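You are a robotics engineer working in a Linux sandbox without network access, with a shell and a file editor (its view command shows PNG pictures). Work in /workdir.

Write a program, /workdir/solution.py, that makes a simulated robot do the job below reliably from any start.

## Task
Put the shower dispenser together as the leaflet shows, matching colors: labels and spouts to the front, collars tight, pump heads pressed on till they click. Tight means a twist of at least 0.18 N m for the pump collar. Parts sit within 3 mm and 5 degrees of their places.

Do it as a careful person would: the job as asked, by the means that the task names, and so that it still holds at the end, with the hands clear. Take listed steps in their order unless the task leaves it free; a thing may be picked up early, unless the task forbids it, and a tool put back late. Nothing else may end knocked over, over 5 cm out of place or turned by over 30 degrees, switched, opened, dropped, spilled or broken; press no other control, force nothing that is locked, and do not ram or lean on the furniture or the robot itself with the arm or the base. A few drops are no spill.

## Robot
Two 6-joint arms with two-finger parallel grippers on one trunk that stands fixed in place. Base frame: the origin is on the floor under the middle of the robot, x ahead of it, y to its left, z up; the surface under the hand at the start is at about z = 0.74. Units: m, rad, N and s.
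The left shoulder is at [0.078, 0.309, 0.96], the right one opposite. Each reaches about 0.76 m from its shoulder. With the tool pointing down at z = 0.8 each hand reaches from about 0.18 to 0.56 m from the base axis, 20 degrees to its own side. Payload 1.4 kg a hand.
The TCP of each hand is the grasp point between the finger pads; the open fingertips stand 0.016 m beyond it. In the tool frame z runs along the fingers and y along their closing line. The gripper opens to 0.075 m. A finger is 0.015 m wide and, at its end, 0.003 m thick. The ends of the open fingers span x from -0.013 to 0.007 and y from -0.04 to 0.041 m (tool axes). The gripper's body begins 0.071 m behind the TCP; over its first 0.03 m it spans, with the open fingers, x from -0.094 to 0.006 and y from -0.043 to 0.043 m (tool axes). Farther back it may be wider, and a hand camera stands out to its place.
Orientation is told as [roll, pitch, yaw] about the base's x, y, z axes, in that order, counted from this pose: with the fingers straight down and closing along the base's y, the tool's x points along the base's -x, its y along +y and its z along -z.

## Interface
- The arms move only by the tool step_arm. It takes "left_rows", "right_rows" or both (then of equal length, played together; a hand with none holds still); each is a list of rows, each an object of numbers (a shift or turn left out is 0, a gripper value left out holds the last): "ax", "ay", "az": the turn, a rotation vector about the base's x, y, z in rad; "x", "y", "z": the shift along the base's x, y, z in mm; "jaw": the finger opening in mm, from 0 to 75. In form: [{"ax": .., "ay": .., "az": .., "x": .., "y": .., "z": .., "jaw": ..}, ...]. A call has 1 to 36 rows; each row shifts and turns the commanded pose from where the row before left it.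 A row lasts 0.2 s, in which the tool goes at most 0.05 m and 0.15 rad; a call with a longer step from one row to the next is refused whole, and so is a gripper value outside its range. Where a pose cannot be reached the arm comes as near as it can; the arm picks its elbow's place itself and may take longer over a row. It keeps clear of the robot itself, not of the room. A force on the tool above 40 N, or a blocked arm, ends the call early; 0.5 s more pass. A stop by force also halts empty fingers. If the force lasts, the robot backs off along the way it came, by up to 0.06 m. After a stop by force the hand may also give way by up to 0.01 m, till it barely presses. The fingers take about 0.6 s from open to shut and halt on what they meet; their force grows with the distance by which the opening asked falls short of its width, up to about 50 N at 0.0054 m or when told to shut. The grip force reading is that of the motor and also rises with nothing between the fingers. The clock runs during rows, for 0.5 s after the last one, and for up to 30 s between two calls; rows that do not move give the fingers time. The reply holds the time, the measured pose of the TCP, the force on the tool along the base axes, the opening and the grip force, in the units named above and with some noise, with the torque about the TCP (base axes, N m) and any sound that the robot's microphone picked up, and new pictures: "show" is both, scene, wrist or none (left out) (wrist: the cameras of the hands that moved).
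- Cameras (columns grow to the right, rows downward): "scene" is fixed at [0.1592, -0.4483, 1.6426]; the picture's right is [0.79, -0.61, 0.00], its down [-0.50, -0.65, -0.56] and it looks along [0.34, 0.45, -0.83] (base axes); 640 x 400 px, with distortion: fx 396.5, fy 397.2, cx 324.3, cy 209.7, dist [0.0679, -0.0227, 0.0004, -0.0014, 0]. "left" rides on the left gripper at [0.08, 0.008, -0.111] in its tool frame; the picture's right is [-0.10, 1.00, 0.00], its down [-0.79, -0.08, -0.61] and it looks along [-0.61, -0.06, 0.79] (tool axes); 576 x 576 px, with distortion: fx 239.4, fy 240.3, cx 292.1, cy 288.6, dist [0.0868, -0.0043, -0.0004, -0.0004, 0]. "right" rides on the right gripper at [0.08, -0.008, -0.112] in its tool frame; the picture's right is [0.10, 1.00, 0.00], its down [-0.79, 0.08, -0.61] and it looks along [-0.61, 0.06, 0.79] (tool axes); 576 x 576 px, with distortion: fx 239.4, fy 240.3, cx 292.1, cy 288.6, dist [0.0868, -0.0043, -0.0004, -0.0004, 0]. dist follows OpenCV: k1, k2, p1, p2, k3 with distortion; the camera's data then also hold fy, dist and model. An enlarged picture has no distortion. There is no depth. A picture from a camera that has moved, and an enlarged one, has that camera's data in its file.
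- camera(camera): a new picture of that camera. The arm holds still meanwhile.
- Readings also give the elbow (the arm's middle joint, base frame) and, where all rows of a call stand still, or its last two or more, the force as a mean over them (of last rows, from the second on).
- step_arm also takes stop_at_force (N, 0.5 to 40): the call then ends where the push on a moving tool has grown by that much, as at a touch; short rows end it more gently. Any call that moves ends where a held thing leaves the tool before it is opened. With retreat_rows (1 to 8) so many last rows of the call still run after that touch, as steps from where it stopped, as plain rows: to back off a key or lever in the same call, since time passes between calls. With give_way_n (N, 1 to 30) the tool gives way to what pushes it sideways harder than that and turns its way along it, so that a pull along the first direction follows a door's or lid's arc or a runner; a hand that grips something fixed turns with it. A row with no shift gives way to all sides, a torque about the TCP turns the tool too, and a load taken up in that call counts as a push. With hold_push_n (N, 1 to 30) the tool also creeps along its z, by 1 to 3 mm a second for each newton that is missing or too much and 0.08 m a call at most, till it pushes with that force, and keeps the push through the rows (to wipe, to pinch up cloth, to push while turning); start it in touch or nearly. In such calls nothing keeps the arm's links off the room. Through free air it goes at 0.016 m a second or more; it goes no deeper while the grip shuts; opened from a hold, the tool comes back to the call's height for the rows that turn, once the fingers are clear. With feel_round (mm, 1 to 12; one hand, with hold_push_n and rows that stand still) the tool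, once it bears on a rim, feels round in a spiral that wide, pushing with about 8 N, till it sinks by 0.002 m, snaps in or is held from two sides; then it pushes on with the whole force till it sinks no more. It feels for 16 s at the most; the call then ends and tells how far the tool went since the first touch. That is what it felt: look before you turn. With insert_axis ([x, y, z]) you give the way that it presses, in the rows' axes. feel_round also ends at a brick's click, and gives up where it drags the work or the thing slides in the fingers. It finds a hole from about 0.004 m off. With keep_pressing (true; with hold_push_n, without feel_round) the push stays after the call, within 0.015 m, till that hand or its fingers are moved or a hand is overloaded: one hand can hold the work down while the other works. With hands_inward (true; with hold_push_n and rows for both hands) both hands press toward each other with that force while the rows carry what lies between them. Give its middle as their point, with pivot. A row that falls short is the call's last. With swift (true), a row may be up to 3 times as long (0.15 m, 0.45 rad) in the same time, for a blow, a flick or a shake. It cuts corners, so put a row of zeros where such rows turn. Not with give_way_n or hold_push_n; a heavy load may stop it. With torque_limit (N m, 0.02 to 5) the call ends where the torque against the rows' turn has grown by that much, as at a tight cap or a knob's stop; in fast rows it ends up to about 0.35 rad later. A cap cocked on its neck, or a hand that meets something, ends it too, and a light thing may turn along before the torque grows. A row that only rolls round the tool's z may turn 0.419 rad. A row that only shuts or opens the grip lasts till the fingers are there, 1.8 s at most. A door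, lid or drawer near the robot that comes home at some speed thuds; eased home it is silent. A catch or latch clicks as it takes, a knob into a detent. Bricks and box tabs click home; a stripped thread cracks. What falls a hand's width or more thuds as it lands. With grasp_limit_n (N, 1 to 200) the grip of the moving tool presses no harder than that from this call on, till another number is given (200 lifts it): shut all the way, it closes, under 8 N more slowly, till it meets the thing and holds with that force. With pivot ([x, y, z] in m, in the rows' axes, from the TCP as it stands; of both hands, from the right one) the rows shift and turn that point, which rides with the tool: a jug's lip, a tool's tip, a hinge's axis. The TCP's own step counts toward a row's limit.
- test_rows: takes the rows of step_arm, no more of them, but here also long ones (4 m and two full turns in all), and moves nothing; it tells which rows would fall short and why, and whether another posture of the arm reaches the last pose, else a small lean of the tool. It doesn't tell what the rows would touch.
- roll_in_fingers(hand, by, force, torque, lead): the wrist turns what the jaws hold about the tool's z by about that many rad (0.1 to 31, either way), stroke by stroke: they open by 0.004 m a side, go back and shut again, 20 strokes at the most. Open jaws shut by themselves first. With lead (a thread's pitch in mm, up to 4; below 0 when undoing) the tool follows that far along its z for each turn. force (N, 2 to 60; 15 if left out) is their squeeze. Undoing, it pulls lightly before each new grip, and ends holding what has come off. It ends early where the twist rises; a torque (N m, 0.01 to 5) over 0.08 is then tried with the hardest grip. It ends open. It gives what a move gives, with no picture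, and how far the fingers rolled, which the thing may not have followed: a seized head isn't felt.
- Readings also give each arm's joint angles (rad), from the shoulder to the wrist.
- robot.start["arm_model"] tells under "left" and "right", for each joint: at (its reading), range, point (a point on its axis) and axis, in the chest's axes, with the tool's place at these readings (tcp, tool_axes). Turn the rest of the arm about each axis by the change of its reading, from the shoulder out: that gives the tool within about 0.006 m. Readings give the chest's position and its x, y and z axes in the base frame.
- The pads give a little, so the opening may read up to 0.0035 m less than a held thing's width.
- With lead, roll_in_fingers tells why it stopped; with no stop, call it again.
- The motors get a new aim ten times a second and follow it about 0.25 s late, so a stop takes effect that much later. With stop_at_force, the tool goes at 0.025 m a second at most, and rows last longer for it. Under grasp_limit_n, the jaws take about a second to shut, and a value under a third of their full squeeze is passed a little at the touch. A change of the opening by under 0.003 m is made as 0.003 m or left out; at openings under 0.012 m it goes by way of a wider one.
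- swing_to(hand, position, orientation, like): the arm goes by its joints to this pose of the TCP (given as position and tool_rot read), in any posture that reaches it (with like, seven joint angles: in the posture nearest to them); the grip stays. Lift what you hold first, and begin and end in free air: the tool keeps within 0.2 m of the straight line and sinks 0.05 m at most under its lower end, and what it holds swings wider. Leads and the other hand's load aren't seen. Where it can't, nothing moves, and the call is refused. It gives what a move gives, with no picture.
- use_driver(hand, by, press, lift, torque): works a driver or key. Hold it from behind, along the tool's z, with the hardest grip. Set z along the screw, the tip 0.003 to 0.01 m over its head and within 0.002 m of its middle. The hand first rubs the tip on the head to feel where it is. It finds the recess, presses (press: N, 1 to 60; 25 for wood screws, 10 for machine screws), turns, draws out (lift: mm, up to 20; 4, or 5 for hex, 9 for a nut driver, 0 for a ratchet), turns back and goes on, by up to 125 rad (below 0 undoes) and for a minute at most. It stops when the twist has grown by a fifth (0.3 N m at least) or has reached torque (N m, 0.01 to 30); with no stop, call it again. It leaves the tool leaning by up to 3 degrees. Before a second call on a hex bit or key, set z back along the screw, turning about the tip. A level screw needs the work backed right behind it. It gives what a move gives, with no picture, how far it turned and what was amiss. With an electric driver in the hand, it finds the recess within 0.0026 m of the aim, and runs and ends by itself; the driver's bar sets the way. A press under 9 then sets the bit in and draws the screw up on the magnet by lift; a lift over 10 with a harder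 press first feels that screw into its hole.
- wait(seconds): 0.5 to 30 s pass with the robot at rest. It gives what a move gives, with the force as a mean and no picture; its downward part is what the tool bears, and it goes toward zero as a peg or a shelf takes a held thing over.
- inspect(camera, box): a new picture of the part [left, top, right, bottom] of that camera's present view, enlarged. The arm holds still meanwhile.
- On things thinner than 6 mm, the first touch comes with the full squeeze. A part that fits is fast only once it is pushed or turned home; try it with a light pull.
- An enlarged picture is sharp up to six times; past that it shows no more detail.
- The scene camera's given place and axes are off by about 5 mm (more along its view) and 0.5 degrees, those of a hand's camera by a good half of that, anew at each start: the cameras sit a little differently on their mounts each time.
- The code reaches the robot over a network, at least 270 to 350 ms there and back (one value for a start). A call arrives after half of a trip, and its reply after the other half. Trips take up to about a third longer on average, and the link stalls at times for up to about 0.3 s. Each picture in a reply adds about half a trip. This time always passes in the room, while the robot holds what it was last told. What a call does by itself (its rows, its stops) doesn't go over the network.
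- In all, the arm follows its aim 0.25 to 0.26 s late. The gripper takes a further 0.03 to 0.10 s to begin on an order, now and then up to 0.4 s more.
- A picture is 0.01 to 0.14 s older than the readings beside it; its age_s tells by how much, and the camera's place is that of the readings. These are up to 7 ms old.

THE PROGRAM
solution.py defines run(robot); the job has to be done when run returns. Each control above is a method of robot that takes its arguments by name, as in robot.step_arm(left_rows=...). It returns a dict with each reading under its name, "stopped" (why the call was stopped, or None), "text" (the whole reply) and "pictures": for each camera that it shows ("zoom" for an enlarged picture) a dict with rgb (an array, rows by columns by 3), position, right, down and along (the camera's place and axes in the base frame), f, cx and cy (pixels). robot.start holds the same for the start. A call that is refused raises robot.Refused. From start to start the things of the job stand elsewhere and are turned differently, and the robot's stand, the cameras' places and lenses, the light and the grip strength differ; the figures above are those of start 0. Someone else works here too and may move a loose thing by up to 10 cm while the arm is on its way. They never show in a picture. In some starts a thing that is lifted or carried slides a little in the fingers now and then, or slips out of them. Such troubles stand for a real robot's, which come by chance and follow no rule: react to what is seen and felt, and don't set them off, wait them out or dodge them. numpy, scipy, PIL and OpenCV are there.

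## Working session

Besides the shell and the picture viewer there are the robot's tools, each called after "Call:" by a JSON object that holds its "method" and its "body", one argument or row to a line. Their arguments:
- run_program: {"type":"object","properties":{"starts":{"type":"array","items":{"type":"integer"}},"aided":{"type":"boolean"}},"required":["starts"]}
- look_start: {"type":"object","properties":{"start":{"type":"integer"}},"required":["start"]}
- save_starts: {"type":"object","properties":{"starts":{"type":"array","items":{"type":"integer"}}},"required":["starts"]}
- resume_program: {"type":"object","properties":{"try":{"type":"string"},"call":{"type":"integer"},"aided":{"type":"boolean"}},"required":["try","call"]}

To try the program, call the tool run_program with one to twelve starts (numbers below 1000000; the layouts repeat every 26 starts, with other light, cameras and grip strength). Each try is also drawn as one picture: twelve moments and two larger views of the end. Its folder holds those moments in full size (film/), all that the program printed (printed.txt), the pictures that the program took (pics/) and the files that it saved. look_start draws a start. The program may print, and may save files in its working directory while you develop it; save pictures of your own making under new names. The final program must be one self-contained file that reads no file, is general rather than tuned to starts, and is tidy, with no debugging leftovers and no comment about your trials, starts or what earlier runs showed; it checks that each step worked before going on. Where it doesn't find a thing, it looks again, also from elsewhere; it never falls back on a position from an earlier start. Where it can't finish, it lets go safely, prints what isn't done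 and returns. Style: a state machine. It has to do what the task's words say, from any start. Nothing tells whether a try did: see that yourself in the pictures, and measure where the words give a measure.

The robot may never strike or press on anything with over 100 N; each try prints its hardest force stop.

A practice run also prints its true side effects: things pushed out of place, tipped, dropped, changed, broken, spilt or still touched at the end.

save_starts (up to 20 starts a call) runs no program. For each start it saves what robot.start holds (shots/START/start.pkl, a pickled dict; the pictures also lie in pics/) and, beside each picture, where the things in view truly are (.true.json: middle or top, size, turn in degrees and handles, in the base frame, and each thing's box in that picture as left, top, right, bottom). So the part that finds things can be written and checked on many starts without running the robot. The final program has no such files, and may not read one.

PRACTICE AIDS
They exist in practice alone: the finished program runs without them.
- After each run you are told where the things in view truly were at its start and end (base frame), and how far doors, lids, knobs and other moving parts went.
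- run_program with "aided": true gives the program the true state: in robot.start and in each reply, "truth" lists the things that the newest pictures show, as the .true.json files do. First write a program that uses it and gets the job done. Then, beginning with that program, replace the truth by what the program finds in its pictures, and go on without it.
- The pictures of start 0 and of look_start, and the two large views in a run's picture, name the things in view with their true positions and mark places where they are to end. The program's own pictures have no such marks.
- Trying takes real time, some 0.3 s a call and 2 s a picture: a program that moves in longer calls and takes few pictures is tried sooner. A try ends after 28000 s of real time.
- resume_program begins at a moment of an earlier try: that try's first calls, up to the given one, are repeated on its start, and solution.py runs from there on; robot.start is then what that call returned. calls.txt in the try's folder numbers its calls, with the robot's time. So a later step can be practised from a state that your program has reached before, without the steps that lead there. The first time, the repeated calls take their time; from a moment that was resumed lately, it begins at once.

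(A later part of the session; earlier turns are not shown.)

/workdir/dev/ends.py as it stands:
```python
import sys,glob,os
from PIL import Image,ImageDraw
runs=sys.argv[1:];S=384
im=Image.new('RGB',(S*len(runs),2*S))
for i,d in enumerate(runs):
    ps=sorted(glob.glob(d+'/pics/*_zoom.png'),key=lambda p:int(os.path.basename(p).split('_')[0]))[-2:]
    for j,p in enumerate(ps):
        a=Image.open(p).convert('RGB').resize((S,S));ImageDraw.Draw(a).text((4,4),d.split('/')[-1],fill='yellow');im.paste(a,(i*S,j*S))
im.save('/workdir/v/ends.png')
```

```bash
cd /workdir; cat src/f_parts.py; sed -n 1,110p src/c_vision.py; grep -n "label" src/*.py dev/mock.py
```

```text
# ----------------------------------------------------------------------------------------------------- the parts

PAD = 6 * MM
OVER_RIM, OVER_WAY = 4.5 * MM, 14 * MM
ALL_ROUND = np.arange(0, 360, 10)


def grips(point, headings, leans, width, merit=0.0, slant=0.0, short=0.0):
    """Tool poses in a part's frame that have the pads at a point, or level with it and short of it; the widths that
    they close on, and their merits."""
    heading, lean = (a.ravel() * DEG for a in np.meshgrid(headings, leans))
    tools = (shift(*np.array(point) * MM) @ turn(Y, slant * DEG) @ turn(Z, heading) @ shift(-short * MM)
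             @ leaning(0.0, lean) @ shift(z=-PAD))
    return tools, np.full(len(tools), width * MM), np.full(len(tools), merit)


@dataclass
class Rest:
    """A way to lie on the table: the pose at yaw 0, the yaws to try in a search, how well the pose then holds, and by
    how much better than the usual way it has to match a picture."""
    pose: np.ndarray
    yaws: np.ndarray
    sigma: np.ndarray
    handicap: float = 0.0


def standing(yaws=(0,), height=0.0, sigma=(0.4, 0.25)):
    return Rest(shift(z=height * MM), np.array(yaws) * DEG, spread([60, 60, sigma[0]], [sigma[1], sigma[1], 8]))


def lying(height, tilt=90, roll=0, sigma=(6, 6), handicap=0.0, yaws=range(0, 360, 15)):
    return Rest(shift(z=height * MM) @ turn(Y, tilt * DEG) @ turn(Z, roll * DEG), np.array(yaws) * DEG,
                spread([60, 60, sigma[0]], [sigma[1], sigma[1], 8]), handicap)


@dataclass(eq=False)
class Kind:
    """A kind of part."""
    shape: Shape
    size: float                     # of the spot that it makes in a picture
    support: float                  # the share of its outline that a picture has to show to find it
    rests: list                     # the ways in which it may lie, the usual one first
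    holds: list = field(default_factory=list)       # sets of grips, the best first
    yaws: tuple = (0,)              # at which it may be put in its place
    rims: tuple = ((0, 1),)         # on its way down: the heights at which it meets one, and its leeway there, in mm
    lift: float = 0.05              # how far it is lifted straight up
    drop: float = 0.0               # how far over its place it may be let go
    aside: tuple = (0, 0)           # how far it keeps to the back at its last rim and at its first one, in mm

    def __post_init__(self):
        self.entry = self.rims[0][0] * MM + OVER_WAY
        self.needed = max(0.35, 0.82 * self.support)        # to see it where it is expected
        self.round = len(self.yaws) > 2
        self.foot = self.shape.points[self.shape.points[:, Z] < MM]
        if self.holds:
            holds = [[column[self.leaves_room(*hold[:2])] for column in hold] for hold in self.holds]
            self.grips, self.widths, self.merits = (np.concatenate(column) for column in zip(*holds))
            self.usual = np.nonzero((self.merits == 0) & (self.grips[:, Z, Z] < -0.6))[0][::3]

    def leaves_room(self, tools, widths):
        """Which grips touch the part with nothing but the ends of the fingers."""
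        balls = hand_balls(widths[0] + 2 * MM, 1.0)[TIPS:]
        return (self.shape.distance(apply(tools, balls[:, :3])) - balls[:, 3]).min(1) > -0.5 * MM


UPRIGHT, ANY_LEAN = np.arange(-12, 80, 6), np.arange(-135, 180, 7.5)
SQUARE, FULL_TURN = (0, 90, 180, 270), range(0, 360, 20)
HOLDER = Kind(holder_shape(), 0.12, 0.55, [standing(range(-40, 41, 8), sigma=(0.2, 0.05))],
              [grips((SOCKET_X + 4, y, BLOCK_TOP - 7), (0,), range(0, 43, 6), 14.6) for y in (-PITCH / 2, PITCH / 2)])
RACK = Kind(rack_shape(), 0.07, 0.45, [standing(range(-24, 25, 8), sigma=(0.2, 0.05))])
TROUGH = Kind(trough_shape(), 0.06, 0.54, [standing(range(0, 180, 6))],
              [grips((x, 0, 18.5), (90, 270), UPRIGHT, 2) for x in (-19.5, 19.5)], (0, 180), ((28, 2.5), (6, 1.3)),
              aside=(0.5, -4.5))
BOTTLE = Kind(bottle_shape(), 0.07, 0.45,
              [standing(range(0, 90, 10), sigma=(4, 3)), lying(26), lying(14, 72)]
              + [lying(35, 90, roll, handicap=0.03) for roll in (-22, 22, 45)],
              [grips((0, 0, 123), ALL_ROUND, ANY_LEAN, 24)]
              + [grips((0, 0, z), SQUARE, ANY_LEAN, 52, -0.7) for z in (30, 55, 85)]
              + [grips((0, 0, z), SQUARE, range(120, 160, 3), 52, merit, short=short)
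                 for z, short, merit in ((24, 10, -1.0), (16, 13, -1.4), (9, 16, -2.0), (6, 19, -3.0))],
              (0,), ((28, 1.2),))
YOKE = Kind(yoke_shape(), 0.06, 0.5, [standing(range(0, 180, 6), 12, (3, 0.4)), standing(range(0, 180, 6))],
            [grips((0, y, 8 - abs(slant) / 4), (90, 270), np.arange(-48, 60, 6), 44,
                   -abs(y) / 300 - (slant / 12) ** 2, slant)
             for y in (0, -34, 34) for slant in (0, -7, 7, -14, 14, -17, 17)],
            (0, 180), ((22.7, 1.3),), drop=0.008)
PUMP = Kind(pump_shape(), 0.025, 0.42, [lying(2.5, 85, sigma=(3, 2))],
            [grips((0, 0, 126), ALL_ROUND, UPRIGHT, 14), grips((0, 0, 122), ALL_ROUND, ANY_LEAN, 14, -1.5)],
            FULL_TURN, ((108, 3),), 0.125)
COLLAR = Kind(collar_shape(), 0.03, 0.42,
              [standing(), lying(15.7, 90, 0, (0.4, 0.5), 0.06), lying(18, 180, 0, (0.4, 0.25), 0.06, (0,))],
              [grips((0, 0, 15), ALL_ROUND, UPRIGHT, 31), grips((0, 0, 9), ALL_ROUND, ANY_LEAN, 31, -1.5)],
              FULL_TURN, ((42, 3), (8, 1.2)))
HEAD = Kind(head_shape(), 0.028, 0.48,
            [standing(range(0, 360, 15))] + [lying(11.2, 87, roll, (1, 3), 0.06) for roll in (101, -101)]
            + [lying(4.4, -23.7, 0, (1, 2), 0.03), lying(23, 180, 0, (0.4, 1), 0.06)],
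            [grips((0, 0, 19), (-40, -30, -20, -10, 0, 10, 20, 30, 40, 160, 170, 180, 190, 200), UPRIGHT, 25),
             grips((0, 0, 5), (90, 270), ANY_LEAN, 22, -1.5)], (0,), ((14.5, 0.9),))


class Thing(Frame):
    def __init__(self, belief, name, kind, tint):
        super().__init__(belief, Room, np.eye(4), spread(1, 1))
        self.name, self.kind, self.shape, self.tint = name, kind, kind.shape, tint
        self.known = False
        self.label = np.zeros(4)        # how much speaks for the label being on each face
        self.failed = []                # the moves with it that went wrong

    @property
    def points(self):
        return apply(self.pose, self.shape.points)

    @property
    def centre(self):
        return apply(self.pose, self.shape.centre[None])[0]

    @property
    def tilt(self):
        return np.arccos(np.clip(self.pose[Z, Z], -1, 1))

    @property
    def bearers(self):
        """The things that this one rides on, the nearest first."""
        return [self.parent] + self.parent.bearers if isinstance(self.parent, Thing) else []

    @property
    def mislabelled(self):
        """Whether the label has been seen on another face than the one at -x."""
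        return self.label.max() > self.label[0] + 0.5

    def face_label(self):
        if self.mislabelled:
            k = int(np.argmax(self.label))
            self.rename(turn(Z, k * np.pi / 2))
            self.label = np.roll(self.label, -k)


# -------------------------------------------------------------------------------------------------------- vision

HUES = {'teal': (172, 20, 0.20, 0.34), 'purple': (275, 24, 0.18, 0.32), 'orange': (23, 10, 0.45, 0.62),
        'light orange': (28, 13, 0.32, 0.48), 'wood': (32, 15, 0.24, 0.38)}
COLOURS = ('teal', 'purple', 'orange')


def sample(image, uv):
    places = uv.reshape(len(uv), -1, 2).astype(np.float32)
    values = cv2.remap(image, places, None, cv2.INTER_LINEAR, borderMode=cv2.BORDER_REPLICATE)
    return values.reshape(uv.shape[:-1] + image.shape[2:])


class Lens:
    def __init__(self, raw):
        self.f = np.array([raw['f'], raw.get('fy') or raw['f']], float)
        self.c = np.array([raw['cx'], raw['cy']], float) - 0.5
        self.dist = None if raw.get('dist') is None else np.array(raw['dist'], float)
        self.size = np.array(raw['rgb'].shape[1::-1])

    def project(self, points):
        xy = points[..., :2] / np.maximum(points[..., 2:], 1e-3)
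        if self.dist is not None:
            k1, k2, p1, p2, k3 = self.dist
            x, y = xy[..., 0], xy[..., 1]
            r2 = np.minimum(x * x + y * y, 3.0)
            xy = xy * (1 + r2 * (k1 + r2 * (k2 + r2 * k3)))[..., None] + np.stack(
                [2 * p1 * x * y + p2 * (r2 + 2 * x * x), p1 * (r2 + 2 * y * y) + 2 * p2 * x * y], -1)
        return xy * self.f + self.c

    def inside(self, uv, border=0):
        return ((uv >= border) & (uv <= self.size - 1 - border)).all(-1)


class Picture(Lens):
    def __init__(self, raw, camera):
        super().__init__(raw)
        self.camera = camera
        u, _, vt = np.linalg.svd(np.c_[raw['right'], raw['down'], raw['along']])
        self.read = pose(u @ vt, raw['position'])
        self.rgb = cv2.GaussianBlur(raw['rgb'].astype(np.float32), (0, 0), 0.7)
        self.hsv = cv2.cvtColor(cv2.GaussianBlur(self.rgb, (0, 0), 0.8), cv2.COLOR_RGB2HSV)
        self.maps = {}

    def likeness(self, tint):
        """How well each pixel goes with a tint, from 0 to 1."""
        if tint not in self.maps:
            hue, saturation, value = cv2.split(self.hsv)
            if tint in HUES:
                middle, width, pale, full = HUES[tint]
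                like = ramp(np.abs(hue - middle), width + 6, width) * ramp(saturation, pale, full) * ramp(value, 8, 20)
            else:
                like = ramp(saturation * value / (value + 25), 0.4, 0.25)
                like *= ramp(value, 190, 130) if tint == 'black' else ramp(value, 25, 55)
            self.maps[tint] = like.astype(np.float32)
        return self.maps[tint]

    def contrast(self, tint):
        """A map in which a thing of this tint stands higher than what is round it."""
        if tint in HUES:
            return self.likeness(tint)
        light = np.log(self.rgb + 10)
        if tint == 'black':
            return self.likeness(tint) - light.mean(2)
        return self.likeness(tint) + light.mean(2) + 2 * np.clip(light[..., 0] - light[..., 2], -0.3, 0.25)


def hidden(points, triangles):
    """Which points lie behind any of the triangles, all in the camera's frame."""
    out = np.zeros(len(points), bool)
    if not len(points):
        return out
    flat, seen = triangles[..., :2] / np.maximum(triangles[..., 2:], 1e-3), points[:, :2] / points[:, 2:]
    depth = triangles[..., Z]
    overlap = ((flat.max(1) >= seen.min(0)) & (flat.min(1) <= seen.max(0))).all(1)
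    t = triangles[(depth.max(1) > 0.005) & (depth.min(1) < points[:, Z].max()) & (overlap | (depth.min(1) < 0.005))]
    normals = np.cross(t[:, 1] - t[:, 0], t[:, 2] - t[:, 0])
    level = (normals * t[:, 0]).sum(1)
    t, normals, level = t[level < 0], normals[level < 0], level[level < 0]
    sides = np.cross(t, np.roll(t, -1, 1))
    i, j = np.nonzero((points @ sides[:, 0].T <= 0) & (points @ sides[:, 1].T <= 0) & (points @ sides[:, 2].T <= 0))
    share = level[j] / np.minimum((points[i] * normals[j]).sum(1), -1e-20)
    out[i[(1 - share) * length(points[i]) > 0.0008]] = True
    return out


def outline(picture, shape, T, blockers, most=330):
    """Points of the shape's frame along its visible edges, the edges' outward normals in the picture, and which of
    the points lie on its silhouette. T is the shape's pose in the camera's frame."""
    A, B = apply(T, shape.ends[:, 0]), apply(T, shape.ends[:, 1])
    N = shape.normals @ T[:3, :3].T
    facing = (N * (A + B)[:, None]).sum(2) < 0
    rim = facing[:, 0] != facing[:, 1]
    edge = np.nonzero((rim | (shape.sharp & facing[:, 0])) & (np.minimum(A[:, Z], B[:, Z]) > 0.02))[0]
    span = length(picture.project(B[edge]) - picture.project(A[edge])) + 1e-9
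    total = np.r_[0, np.cumsum(span)]
    places = np.arange(1.0, total[-1], max(2.5, total[-1] / 4000))
    k = np.searchsorted(total, places) - 1
    edge, t = edge[k], (places - total[k]) / span[k]
    t = (t * A[edge, Z] / (t * A[edge, Z] + (1 - t) * B[edge, Z]))[:, None]
    P = A[edge] + (B[edge] - A[edge]) * t
    keep = np.nonzero(picture.inside(picture.project(P), 4))[0]
    keep = keep[::1 + len(keep) // (2 * most)]
    itself = apply(T, shape.triangles)
    keep = keep[~hidden(P[keep], np.vstack([itself, blockers]))]
    edge, P = edge[keep], P[keep]
    uv = picture.project(P)
    normal = unit(picture.project(P + (B[edge] - A[edge]) * 1e-3) - uv)[:, ::-1] * [1, -1]
    normal *= np.where(((picture.project(P + 1e-4 * N[edge].sum(1)) - uv) * normal).sum(1) < 0, -1, 1)[:, None]
    beyond = 3 * (P + np.c_[normal, np.zeros(len(P))] * 0.7 * MM)
src/f_parts.py:106:        self.label = np.zeros(4)        # how much speaks for the label being on each face
src/f_parts.py:127:    def mislabelled(self):
src/f_parts.py:128:        """Whether the label has been seen on another face than the one at -x."""
src/f_parts.py:129:        return self.label.max() > self.label[0] + 0.5
src/f_parts.py:131:    def face_label(self):
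src/f_parts.py:132:        if self.mislabelled:
src/f_parts.py:133:            k = int(np.argmax(self.label))
src/f_parts.py:135:            self.label = np.roll(self.label, -k)
src/g_world.py:119:                self.read_label(picture, thing)
src/g_world.py:193:        thing.known, thing.label = True, np.zeros(4)
src/g_world.py:195:        self.read_label(picture, thing)
src/g_world.py:207:    def read_label(self, picture, bottle):
src/g_world.py:208:        """Gathers which face of a bottle has the label."""
src/g_world.py:212:        label = [(-26, y, z) for y in (-14, 0, 14) for z in (50, 60, 70, 80, 89)]
src/g_world.py:217:            P = apply(face, np.array(label + bare) * MM)
src/g_world.py:221:            on, off = like[:len(label)][seen[:len(label)]], like[len(label):][seen[len(label):]]
src/g_world.py:223:                bottle.label[k] += np.clip(5 * (off.mean() - on.mean() - 0.4), -1, 1)
src/j_job.py:63:        return (not thing.mislabelled and length(apply(off, thing.shape.centre[None])[0] - thing.shape.centre) < 3 * MM
src/j_job.py:224:            if region == 2 or not all(np.diff(np.sort(bottle.label))[-1] > 0.7 for bottle in world.bottles):
src/j_job.py:289:            thing.face_label()
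src/j_job.py:330:        if length(change[:3]) < 0.025 and length(change[3:]) < 12 * DEG and not thing.mislabelled:
src/j_job.py:393:        thing.face_label()
src/j_job.py:413:            if self.step.thing.mislabelled:
src/j_job.py:414:                raise Trouble(f'the label of the {self.step.thing.name} is on another side')
dev/mock.py:126:            t.restart(Room,G,t.kind.rests[0].sigma,t.shape.centre);t.known,t.label=True,np.zeros(4);w.belief.learn(p.camera,t,mm.T,mm.info,mm.pull);w.read_label(p,t);return True
dev/mock.py:129:    def label(w,p,b):
dev/mock.py:134:            if unit(c[0])@F[:3,X]>.2 and p.inside(p.project(c))[0] and not hidden(c,w.blockers(p.camera,b))[0]: b.label[k]+=1 if F[:3,X]@S[:3,X]>.7 else -1
dev/mock.py:135:    World.match,World.search,World.check_mount,World.read_label=match,search,mount,label
```

```bash
cd /workdir; python3 dev/ends.py runs/025_*; ls runs | tail -12
```

```text
023_start79
024_start21
024_start22
024_start23
024_start24
024_start25
025_start1044
025_start1050
025_start1052
025_start1053
025_start1054
025_start1055
```

View /workdir/v/ends.png

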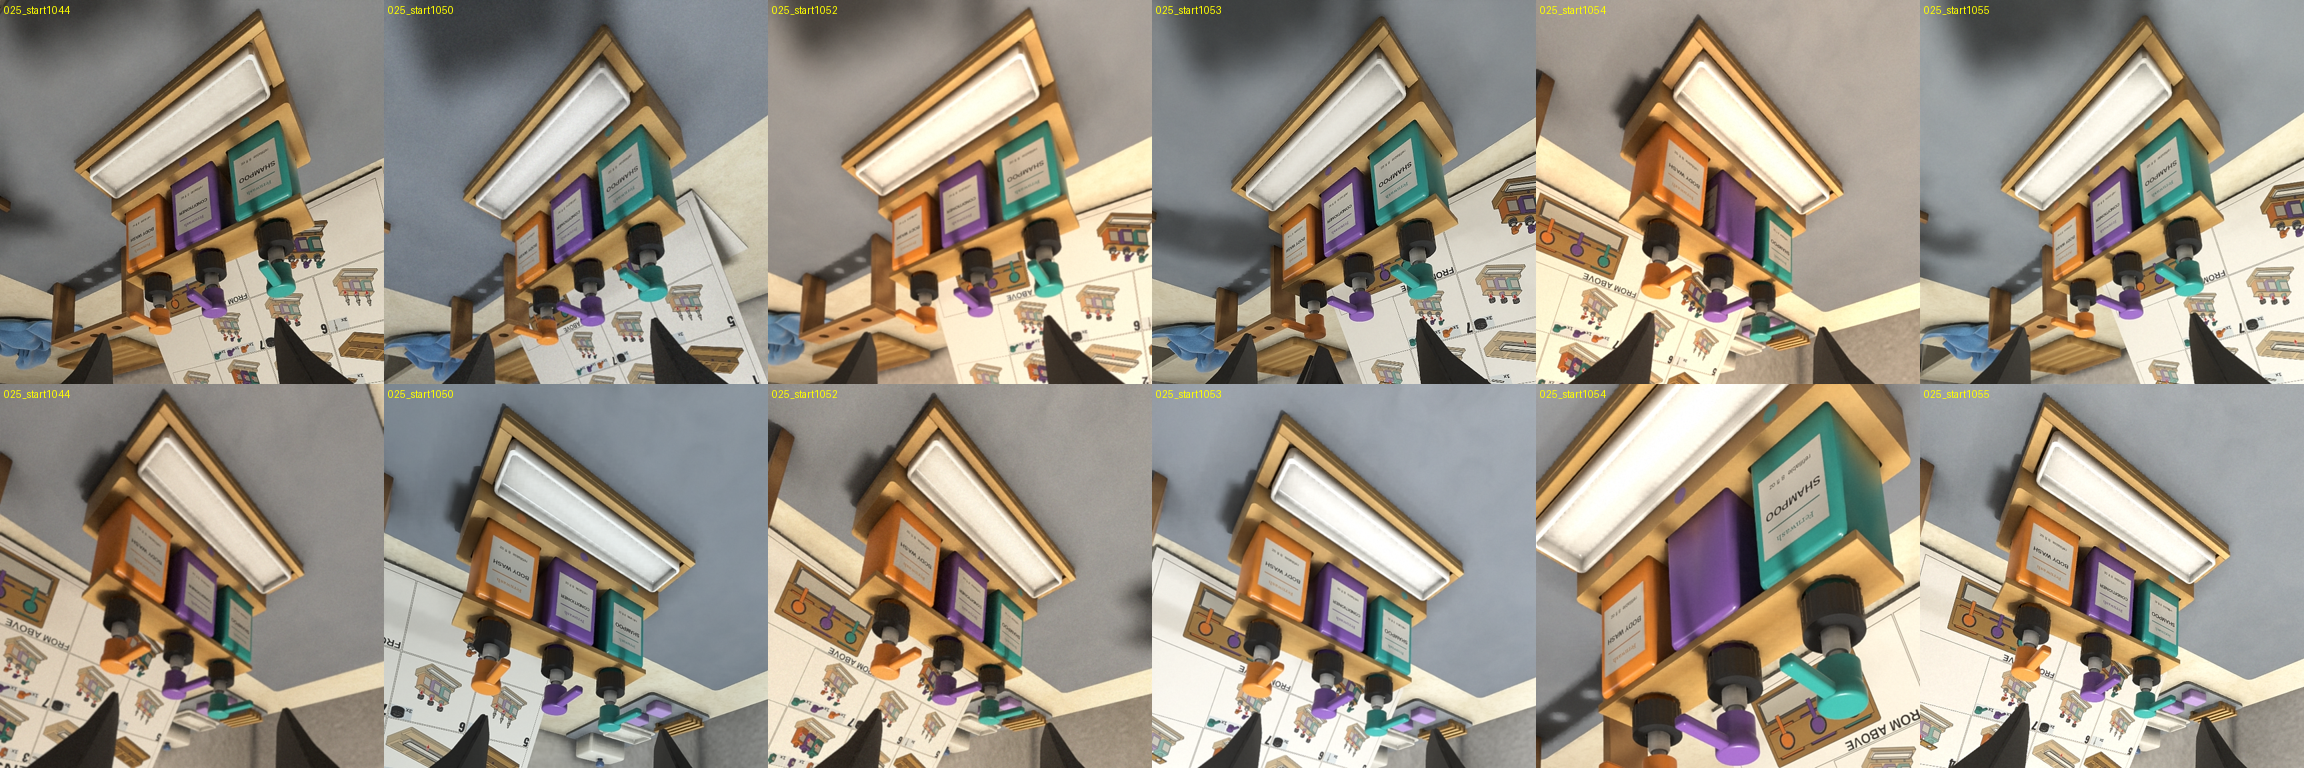

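```bash
cd /workdir; sed -n 280,365p src/j_job.py; cat dev/mock.py; cat dev/labset.py; cat dev/ed.py
```

```text
        steps.sort(key=lambda step: (step.thing.known, step.failures, step.thing.tilt > 30 * DEG))
        for self.step in steps:
            thing = self.step.thing
            if self.step.screwed:
                return self.reach
            if not thing.known:
                self.locate(self.step)
                self.step.done = self.step.fitted
                return self.choose
            thing.face_label()
            self.move = (self.planner.move(thing, self.step.goal, self.step.failures % 5 < 4)
                         or self.planner.move(thing, self.step.goal))
            if self.move:
                return self.approach
            if thing is world.holder:
                self.step.done = True
                return self.choose
        self.step.thing.known = False
        raise Trouble(f'no grip reaches the {self.step.thing.name}')

    # States: taking a part to its place

    def over(self, thing, grip):
        """The tool's pose on a thing, and how far up from there the fingertips are well clear of the thing."""
        tool = thing.pose @ grip
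        around = thing.points - tool[:3, 3]
        return tool, (around[length(around[:, :2]) < 0.06] @ way_up(tool)).max(initial=0.0) + TIPS_OVER

    def post_at_place(self, also):
        move, thing = self.move, self.step.thing
        over = shift(z=np.array([0.0, thing.kind.entry, thing.kind.rims[-1][0] * MM + OVER_RIM])) @ move.target
        points = np.vstack([apply(over[-1], thing.shape.points), disc(over[-1, :3, 3], 0.012)])
        self.post(move.arm, points, np.vstack([also, move.arm.joints(over @ move.grip)]))

    def approach(self):
        """Puts one hand's camera on watch and the other hand over the part, and sees that the part is still there."""
        world, move, thing = self.world, self.move, self.step.thing
        arm = move.arm
        q = arm.joints(withdrawn(*self.over(thing, move.grip)))
        if move.final:
            self.post_at_place(q)
        self.go(arm, q, opening(move.width, FINGER_ROOM + 3 * MM))
        thing.loosen(spread([2, 2, 0.1], [0.1, 0.1, 2]), about=thing.shape.centre)
        things = [*thing.bearers[::-1], thing]
        seen = self.look([arm], thing.points, 0.02, *things, insist=things)[0]
        if seen[-1] <= 0:
            gone = things[0] if seen[0] < 0 and things[0] is world.rack else thing
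            gone.known = False
            raise Trouble(f'the {gone.name} is not where it was seen')
        change = twist_of(inverse(arm.pose) @ withdrawn(*self.over(thing, move.grip)))
        if length(change[:3]) < 0.025 and length(change[3:]) < 12 * DEG and not thing.mislabelled:
            return self.grasp
        self.step.failures += 1
        return self.choose

    def grasp(self):
        """Takes the part, lifts it, and sees how it sits in the fingers."""
        driver, move, thing = self.driver, self.move, self.step.thing
        arm = move.arm
        tool, height = self.over(thing, move.grip)
        way = withdrawn(tool, [height, height - 0.012, 0.004])
        on_line = length((way[0] - arm.pose)[:2, 3]) < 0.005
        driver.glide(arm, *way[int(on_line):], jaw=opening(move.width, FINGER_ROOM))
        seen = self.look([arm], thing.points, 0.01, *thing.bearers[::-1], thing, insist=[thing])
        if seen[0, -1] < 0 and self.step.failures % 3 < 2:
            raise Trouble(f'the {thing.name} is not between the fingers')
        driver.settle(arm, thing.pose @ move.grip, (0, 0, PAD), 1.5 * MM)
        driver.set_jaw(arm, max(move.width - SQUEEZE, 0.0))
        if abs(arm.width - move.width) > PAD_GIVE:
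            raise Trouble(f'the fingers closed to {arm.width / MM:.0f} mm on the {thing.name}')
        self.origin, self.setbacks, stuck = thing.pose, 0, self.step.stuck
        thing.hang_on(arm)
        arm.held = thing
        pad = apply(thing.local @ move.grip, np.array([[0, 0, PAD]]))[0]
        thing.local = shift(y=-pad[Y]) @ thing.local
        thing.loosen(spread([1, 1, 1], 2), arm.pose, apply(move.grip, np.array([[0, 0, PAD]]))[0])
        if stuck:
            return self.press if thing.kind is HEAD else self.slide
        driver.glide(arm, shift(z=thing.kind.lift) @ arm.pose, pace=0.02)
        if not self.sees(arm, thing, 0.015):
            raise Trouble(f'the {thing.name} is not in the hand as it should be')
        return self.carry

    def place(self, height):
        """The pose of the held part at a height over where it is to go."""
        move, step = self.move, self.step
"""offline stand-in for the robot: kinematic arms with friction, truth-fed vision"""
import sys;sys.path.insert(0,'/workdir/dev')
from harness import *
import copy
FINGERS=2*len(FINGER_BALLS)
ST=pickle.load(open('/workdir/shots/0/start.pkl','rb'))
class Mock:
    Refused=RuntimeError
    def __init__(s,seed,board=None,lie=None):
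        s.r=r=np.random.default_rng(seed);s.t=0.;s.n=0;s.hits={};s.pics=0
        bx,by=board or [(.548,-.02),(.498,-.02),(.448,.13),(.498,.03),(.498,.08),(.448,-.02),(.398,.03),(.398,.13),(.448,.08),(.548,.03)][seed%10]
        B=shift(bx,by,MAT);s.B=B;U=r.uniform;P={}
        P['holder']=B@shift(.045);P['rack']=B@shift(.11,-.26);P['yoke']=B@shift(-.095,-.255,.012)
        for k in range(3):
            P[f'pump {k+1}']=P['rack']@shift(0,.05-.05*k,.011);P[f'collar {k+1}']=B@shift(.005+U(-.02,.02),-.19-.065*k+U(-.012,.012))
        s.shape={t.name:t.shape for t in World(ST).things};s.kind={t.name:t.kind for t in World(ST).things}
        def put(n,f,gap=.008):
            for _ in range(500):
                T=f();pts=apply(T,s.shape[n].points)
                if all(s.shape[m].distance(apply(inverse(Q),pts)).min()>gap and s.shape[n].distance(apply(inverse(T)@Q,s.shape[m].points)).min()>gap for m,Q in P.items()): break
            P[n]=T
        put('trough',lambda:B@shift(U(-.135,-.06),U(-.04,.06))@turn(Z,r.normal(0,.35)))
        for c,y in zip(COLOURS,(.316,.17,.245)): put(c+' head',lambda:B@shift(U(-.125,-.07),y+U(-.04,.02))@turn(Z,U(0,7)))
        lie=r.random()<.4 if lie is None else lie;lc=COLOURS[r.integers(3)]
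        for c in COLOURS:
            if lie and c==lc: put(c+' bottle',lambda:shift(min(bx+U(.16,.21),.715),by+U(.27,.34),TABLE+.026)@turn(Z,U(-.3,.7))@turn(Y,np.pi/2)@turn(Z,r.integers(4)*np.pi/2))
            else: put(c+' bottle',lambda:B@shift(U(-.04,.135),U(.16,.33))@turn(Z,U(0,7)),.02)
        s.P=P;s.on={'pump 1':'rack','pump 2':'rack','pump 3':'rack'};s.A={}
        w=World(ST)
        for a in w.arms:
            s.A[a.name]=dict(mount=a.mount,base=a.mount@motion(r.normal(0,1,6)*spread(4,.3)),off=r.normal(0,1,6)*np.array([.6,.6,.6,2.2,2,2.2])*DEG,q=a.link.copy(),cmd=chain(a.mount,a.link)[-1],jaw=.075,width=.075,held=None,eye=a.eye,cam=a.eye@motion(r.normal(0,1,6)*spread(2,.2)),side=a.side)
        s.start=dict(ST);s.last={};s.turns={}
    def tool(s,h): a=s.A[h];return chain(a['base'],a['q']+a['off'])[-1]
    def reply(s,stopped=None):
        d=dict(stopped=stopped,text='',time_s=s.t,pictures={})
        for h,a in s.A.items():
            T=chain(a['mount'],a['q'])[-1];d[h+'_position']=T[:3,3];d[h+'_tool_rot']=Rotation.from_matrix((T@inverse(DOWN))[:3,:3]).as_euler('xyz');d[h+'_gripper_width']=a['width'];d[h+'_torque']=[0,0,.5];d[h+'_grasp_force']=0;d[h+'_contact_force']=[0,0,0]
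        s.last=d;return d
    def hit(s,k,v):
        if v<-.001: s.hits[k]=min(s.hits.get(k,(0,0)),(round(v*1e3),s.n))
    def step_arm(s,**kw):
        s.n+=1;h='left' if 'left_rows' in kw else 'right';a=s.A[h];rows=kw[h+'_rows'];assert 1<=len(rows)<=36
        s.t+=.2*len(rows)+.85
        if kw.get('hold_push_n'):
            if kw['hold_push_n']<14: return s.reply()
            n=a['held'][0];b=[c for c in s.on if 'bottle' in c];b=min(b,key=lambda b:length((s.P[b]-s.P[n])[:2,3]));T=s.P[b]@shift(z=HEAD_SEAT*MM)@inverse(a['held'][1]);a['q']=joints_for(a['base'],T)-a['off'];s.P[n]=T@a['held'][1];return dict(s.reply(),heard='snap')
        for row in rows:
            v=np.array([row.get(k,0) for k in 'xyz'])*MM;w=np.array([row.get(k,0) for k in('ax','ay','az')]);assert length(v)<=.05 and length(w)<=.15,(v,w)
            a['cmd']=pose(Rotation.from_rotvec(w).as_matrix()@a['cmd'][:3,:3],a['cmd'][:3,3]+v);c=joints_for(a['mount'],a['cmd'])
            k=s.r.uniform(.8,1.2,6);a['q']=np.clip(a['q'],c-k*np.array([.3,.75,.45,.7,.55,.5])*DEG,c+k*np.array([.3,.8,.8,.5,.5,.4])*DEG)
            T=s.tool(h)
            if a['held'] and a['held'][0]=='holder':
                Q=T@a['held'][1];Q=shift(*Q[:2,3],MAT)@turn(Z,np.arctan2(Q[Y,X],Q[X,X]));D=Q@inverse(s.P['holder'])
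                for n in ['holder']+[n for n in s.on if s.on[n]=='holder']: s.P[n]=D@s.P[n]
            elif a['held']: s.P[a['held'][0]]=T@a['held'][1]
            if 'jaw' in row: s.set_jaw(h,row['jaw']*MM)
            b=hand_balls(a['width'],a['side']);pts=apply(T,b[:,:3]);s.hit((h,'table'),(pts[:,Z]-b[:,3]-TABLE).min())
            for n,Q in s.P.items():
                if a['held'] and a['held'][0]==n: continue
                d=(s.shape[n].distance(apply(inverse(Q),pts))-b[:,3])
                if not (a['width']==.031 and not a['held']): s.hit((h,n),(d[FINGERS:] if n in('trough','holder') else d[TIPS:]).min())
        return s.reply()
    def set_jaw(s,h,jaw):
        a=s.A[h];T=s.tool(h);pad=apply(T,np.array([[0,0,PAD]]))[0];a['jaw']=jaw
        if a['held']:
            if jaw>a['held'][2]: s.drop(a['held'][0]);a['held']=None;a['width']=jaw
            return
        best=None
        for n,Q in s.P.items():
            k=s.kind[n]
            if k.holds:
                d=length(apply(Q@k.grips,np.array([[0,0,PAD]]))[:,0]-pad);i=np.argmin(d)
                if d[i]<.011 and jaw<k.widths[i]<a['width'] and (best is None or k.widths[i]>best[2]): best=d[i],n,k.widths[i],apply(inverse(T)@Q@k.grips[i],np.array([[0,0,PAD]]))[0]
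        if best and best[1].startswith('collar') and best[1] in s.on:
            n=best[1];a['width']=.031;s.t+=.8;s.turns[n]=s.turns.get(n,0)+1;s.P[n]=s.P[s.on[n]]@shift(z=max(117,123-s.turns[n])*MM)
        elif best:
            _,n,w,p=best;a['held']=(n,shift(y=-p[Y])@inverse(T)@s.P[n],w);a['width']=w-.001;s.on.pop(n,0);s.t+=.4
        else: a['width']=jaw
    def drop(s,n):
        if n=='holder': return
        Q=s.P[n];H=s.P['holder'];k=s.kind[n];bottles=[c+' bottle' for c in COLOURS if c+' bottle' in s.on]
        seats={id(TROUGH):[('holder',H@shift(-.03335,0,.008))],id(YOKE):[('holder',H@shift(.0255,0,.1143))],id(BOTTLE):[('holder',H@shift(.0255,y*MM,.008)) for y in SOCKETS]}.get(id(k)) or [(b,s.P[b]@shift(z={id(PUMP):PUMP_SEAT,id(COLLAR):COLLAR_SEAT+6,id(HEAD):HEAD_SEAT}[id(k)]*MM)) for b in bottles]
        for on,G in seats:
            D=inverse(G)@Q
            if length(D[:2,3])<.006 and D[Z,3]<.03:
                yaw=np.arctan2(D[Y,X],D[X,X]);s.P[n]=G@turn(Z,yaw if k in(PUMP,COLLAR,HEAD) else np.round(yaw/np.pi*2)*np.pi/2);s.on[n]=on;return
        if Q[Z,Z]>.7: s.P[n]=shift(*Q[:2,3],MAT)@turn(Z,np.arctan2(Q[Y,X],Q[X,X]))
        else:
            G=shift(*Q[:2,3],MAT+.026)@turn(Z,np.arctan2(Q[Y,Z],Q[X,Z]))@turn(Y,np.pi/2);D=inverse(G)@Q;s.P[n]=G@turn(Z,np.round(np.arctan2(D[Y,X],D[X,X])/np.pi*2)*np.pi/2)
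    def swing_to(s,hand,position,orientation):
        s.n+=1;s.A[hand]['cmd']=pose(Rotation.from_euler('xyz',orientation).as_matrix(),position)@DOWN;s.t+=1.5;return s.reply()
    def wait(s,seconds): s.n+=1;s.t+=seconds+.35;return s.reply()
    def camera(s,camera,box=None):
        s.n+=1;s.t+=.5;s.pics+=1;a=s.A[camera];C=chain(a['mount'],a['q'])[-1]@a['eye'];raw=dict(ST['pictures'][camera],position=C[:3,3],right=C[:3,0],down=C[:3,1],along=C[:3,2],true=s.tool(camera)@a['cam'],hand=camera)
        if box:
            assert min(box)>=0 and max(box)<=576;k=576/(box[2]-box[0]);raw.update(f=raw['f']*k,fy=raw['f']*k,cx=(raw['cx']-box[0])*k,cy=(raw['cy']-box[1])*k,dist=None)
        return dict(pictures={'zoom' if box else camera:raw})
    inspect=camera
def patch(m):
    def init(p,raw,camera):
        Lens.__init__(p,raw);p.camera=camera;u,_,vt=np.linalg.svd(np.c_[raw['right'],raw['down'],raw['along']]);p.read=pose(u@vt,raw['position']);p.true=raw.get('true');p.hand=raw.get('hand')
    Picture.__init__=init
    def twins(t): return [n for n in m.P if m.kind[n] is t.kind and (t.kind in(PUMP,COLLAR) or n==t.name)]
    def nearest(t,n,view,T):
        yaws={id(BOTTLE):4,id(TROUGH):2,id(YOKE):2,id(RACK):2,id(PUMP):360,id(COLLAR):360}.get(id(t.kind),1);S=view@m.P[n]@turn(Z,np.arange(yaws)*2*np.pi/yaws)
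        return S[np.argmax((S[:,:3,:3]*T[:3,:3]).sum((1,2)))]
    def measure(w,p,t,S,T):
        pts,normal,rim=outline(p,t.shape,S,w.blockers(p.camera,t),most=60)
        if len(pts)<6: return Match(T)
        Pp=apply(S,pts);uv=p.project(Pp);g=np.stack([((p.project(Pp+1e-5*a)-uv)*normal).sum(1) for a in S[:3,:3].T],1)/1e-5;J=np.c_[g,np.cross(pts,g)]
        k=25/len(pts)/(.12+(p.f[0]/np.median(Pp[:,Z])*.2*MM)**2);return Match(S,J.T@J*k,J.T@m.r.normal(0,1,len(pts))*k**.5*.7,.7,len(pts)*4)
    def match(w,p,t):
        m.t+=.15;T,J=w.belief.relative(p.camera,t);view=inverse(p.true);S=min((nearest(t,n,view,T) for n in twins(t)),key=lambda S:length((S-T)[:3,3]))
        d=twist_of(inverse(T)@S);C=J@w.belief.cov@J.T+np.diag(spread(1.5,1)**2);mm=measure(w,p,t,S,T)
        if d@np.linalg.solve(C,d)>45: return Match(T,points=measure(w,p,t,T,T).points,support=.1)
        return mm
    def search(w,p,t,middle,radius):
        m.t+=.5;view=inverse(p.true)
        for n in twins(t):
            S=view@m.P[n];T=p.camera.pose@S;c=apply(T,t.shape.centre[None])
            if t.kind is BOTTLE: k=turn(Z,m.r.integers(4)*np.pi/2);S=S@k;T=T@k
            if length((c[0]-middle)[:2])>radius or c[0,Z]>.86 or any(o.shape.distance(apply(inverse(o.pose),c))[0]<.004 for o in w.known(t)): continue
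            mm=measure(w,p,t,S,S)
            if mm.points<40 or p.inside(p.project(apply(S,t.shape.points))).mean()<.75: continue
            Q=m.P[n]@(k if t.kind is BOTTLE else np.eye(4));G=pose(Q[:3,:3],[*T[:2,3],Q[Z,3]])
            t.restart(Room,G,t.kind.rests[0].sigma,t.shape.centre);t.known,t.label=True,np.zeros(4);w.belief.learn(p.camera,t,mm.T,mm.info,mm.pull);w.read_label(p,t);return True
        return False
    def mount(w,p,arm): w.belief.learn(arm.camera,arm,inverse(m.A[arm.name]['cam'])@motion(m.r.normal(0,1,6)*spread(.4,.1)),np.diag(spread(.5,.3)**-2))
    def label(w,p,b):
        if b.kind is not BOTTLE: return
        T=inverse(p.camera.pose)@b.pose;S=inverse(p.true)@m.P[b.name]
        for k in range(4):
            F=T@turn(Z,k*np.pi/2);c=apply(F,np.array([[-.026,0,.07]]))
            if unit(c[0])@F[:3,X]>.2 and p.inside(p.project(c))[0] and not hidden(c,w.blockers(p.camera,b))[0]: b.label[k]+=1 if F[:3,X]@S[:3,X]>.7 else -1
    World.match,World.search,World.check_mount,World.read_label=match,search,mount,label
    World.read_dots=lambda w,p:np.eye(3)[::-1].copy()
def trial(seed,verbose=False,hook=None,**kw):
    m=Mock(seed,**kw);patch(m);job=Job(m);state=job.survey;t0=time.process_time();seq=[];troubles=[]
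    while state and m.t<2500:
        if verbose: print(m.n,'%.0f'%m.t,state.__name__,job.step.thing.name if job.step else '',end=' | ')
        if state.__name__=='release': seq.append(job.step.thing.name.split()[-1 if job.step.thing.tint in COLOURS else 0][:2]+job.move.arm.name[0].upper()+'%.0f'%np.degrees(np.arccos(-job.move.arm.pose[2,2]))+('' if job.move.final else '*'))
        if hook: hook(m,job,state)
        try: state=state()
        except Trouble as t:
            troubles.append(f'{state.__name__}: {t}')
            state=job.recover
            if len(troubles)>5: break
    ok=sum(n in m.on and m.on[n]!='rack' for n in m.P);lab=all((inverse(m.P['holder'])@m.P[c+' bottle'])[0,0]>.9 for c in COLOURS)
    print(seed,m.B[:2,3],'placed',ok,'' if lab else 'LABEL','t=%.0f cpu=%.0f pics=%d'%(m.t,time.process_time()-t0,m.pics),' '.join(seq),m.hits or '',troubles or '',list(m.turns.values()))
    return m,job
if __name__=='__main__':
    for s in range(int(sys.argv[1]),int(sys.argv[2])): trial(s,len(sys.argv)>3)
"""rectified bottle faces from recorded runs, with the truth of which one has the label"""
import sys,glob;sys.path.insert(0,'/workdir/dev')
from harness import *
import rec
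SH={t.name:t for t in World(pickle.load(open('/workdir/shots/0/start.pkl','rb'))).things}
ys,zs=np.arange(-26,26.1,1.0),np.arange(0,106.1,1.0)
G=np.stack([np.full((len(zs),len(ys)),-26.),*np.meshgrid(ys,zs)],-1)*MM
out=[]
for d in sorted(glob.glob('/workdir/runs/02[0-3]_*')):
    ov={}
    for n,name,T,sup,others,arms in entries(d+'/ov.pkl'):
        if 'bottle' in name and sup>BOTTLE.needed: ov.setdefault(n,{})[name]=(T,sup,others,arms)
    truth={};cnt=0
    for n,name,kw,r,_ in entries(d+'/rec.pkl'):
        if n>330: break
        tr={t['name']:t for t in r.get('truth',[])}
        if n not in ov or not r.get('pictures'): continue
        p=Picture(list(rec.unpack(r)['pictures'].values())[0],None)
        for nm,(T,sup,others,arms) in ov[n].items():
            t=[x for k,x in tr.items() if KEYS[nm] in k and 'bottle' in k]
            if not t: continue
            t=t[0];W=p.read@T
            if n>230 and (n+len(nm))%3: continue
            bl=np.vstack([apply(Q,SH[k].shape.triangles) for k,Q in others.items() if k!=nm]+[apply(Q,hand_shape(round(w/MM)).triangles) for Q,w in arms])
            for k in range(4):
                F=T@turn(Z,k*np.pi/2);P=apply(F,G.reshape(-1,3));cos=unit(P)@F[:3,X]
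                if cos.max()<.15: continue
                uv=p.project(P);c=P.reshape(len(zs),len(ys),3)[::4,::4].reshape(-1,3)
                hid=hidden(c,bl).reshape(27,14).astype(np.uint8);hid=cv2.resize(cv2.dilate(hid,np.ones((2,2),np.uint8)),(len(ys),len(zs)),interpolation=cv2.INTER_NEAREST)
                seen=(p.inside(uv)&(cos>.1)).reshape(len(zs),len(ys))&(hid==0)
                if seen.mean()<.1: continue
                nrm=-(W@turn(Z,k*np.pi/2))[:3,X];a=np.radians(t['yaw']-90)
                lab=None if t['tilt']>25 else bool(nrm[0]*np.cos(a)+nrm[1]*np.sin(a)>.7)
                out.append(dict(run=d.split('/')[-1],n=n,name=nm,k=k,label=lab,cos=float(np.median(cos)),sup=sup,rgb=sample(p.rgb,uv.reshape(len(zs),len(ys),2)).astype(np.uint8),like=sample(p.likeness(nm.split()[0]),uv.reshape(len(zs),len(ys),2)).astype(np.float16),seen=seen,px=p.f[0]/np.median(P[:,2])*MM));cnt+=1
    print(d,cnt,flush=True)
pickle.dump(out,open('/workdir/dev/labset.pkl','wb'))
def full(path): return path if path.startswith('/') else '/workdir/'+(path if '.' in path else f'src/{path}.py')
def sub(path,old,new,count=1):
    path=full(path)
    s=open(path).read();assert s.count(old)>=1,(path,old);open(path,'w').write(s.replace(old,new,count))
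def between(path,a,b,new):
    path=full(path)
    s=open(path).read();i=s.index(a);j=s.index(b,i+1) if b else len(s);open(path,'w').write(s[:i]+new+s[j:])
```

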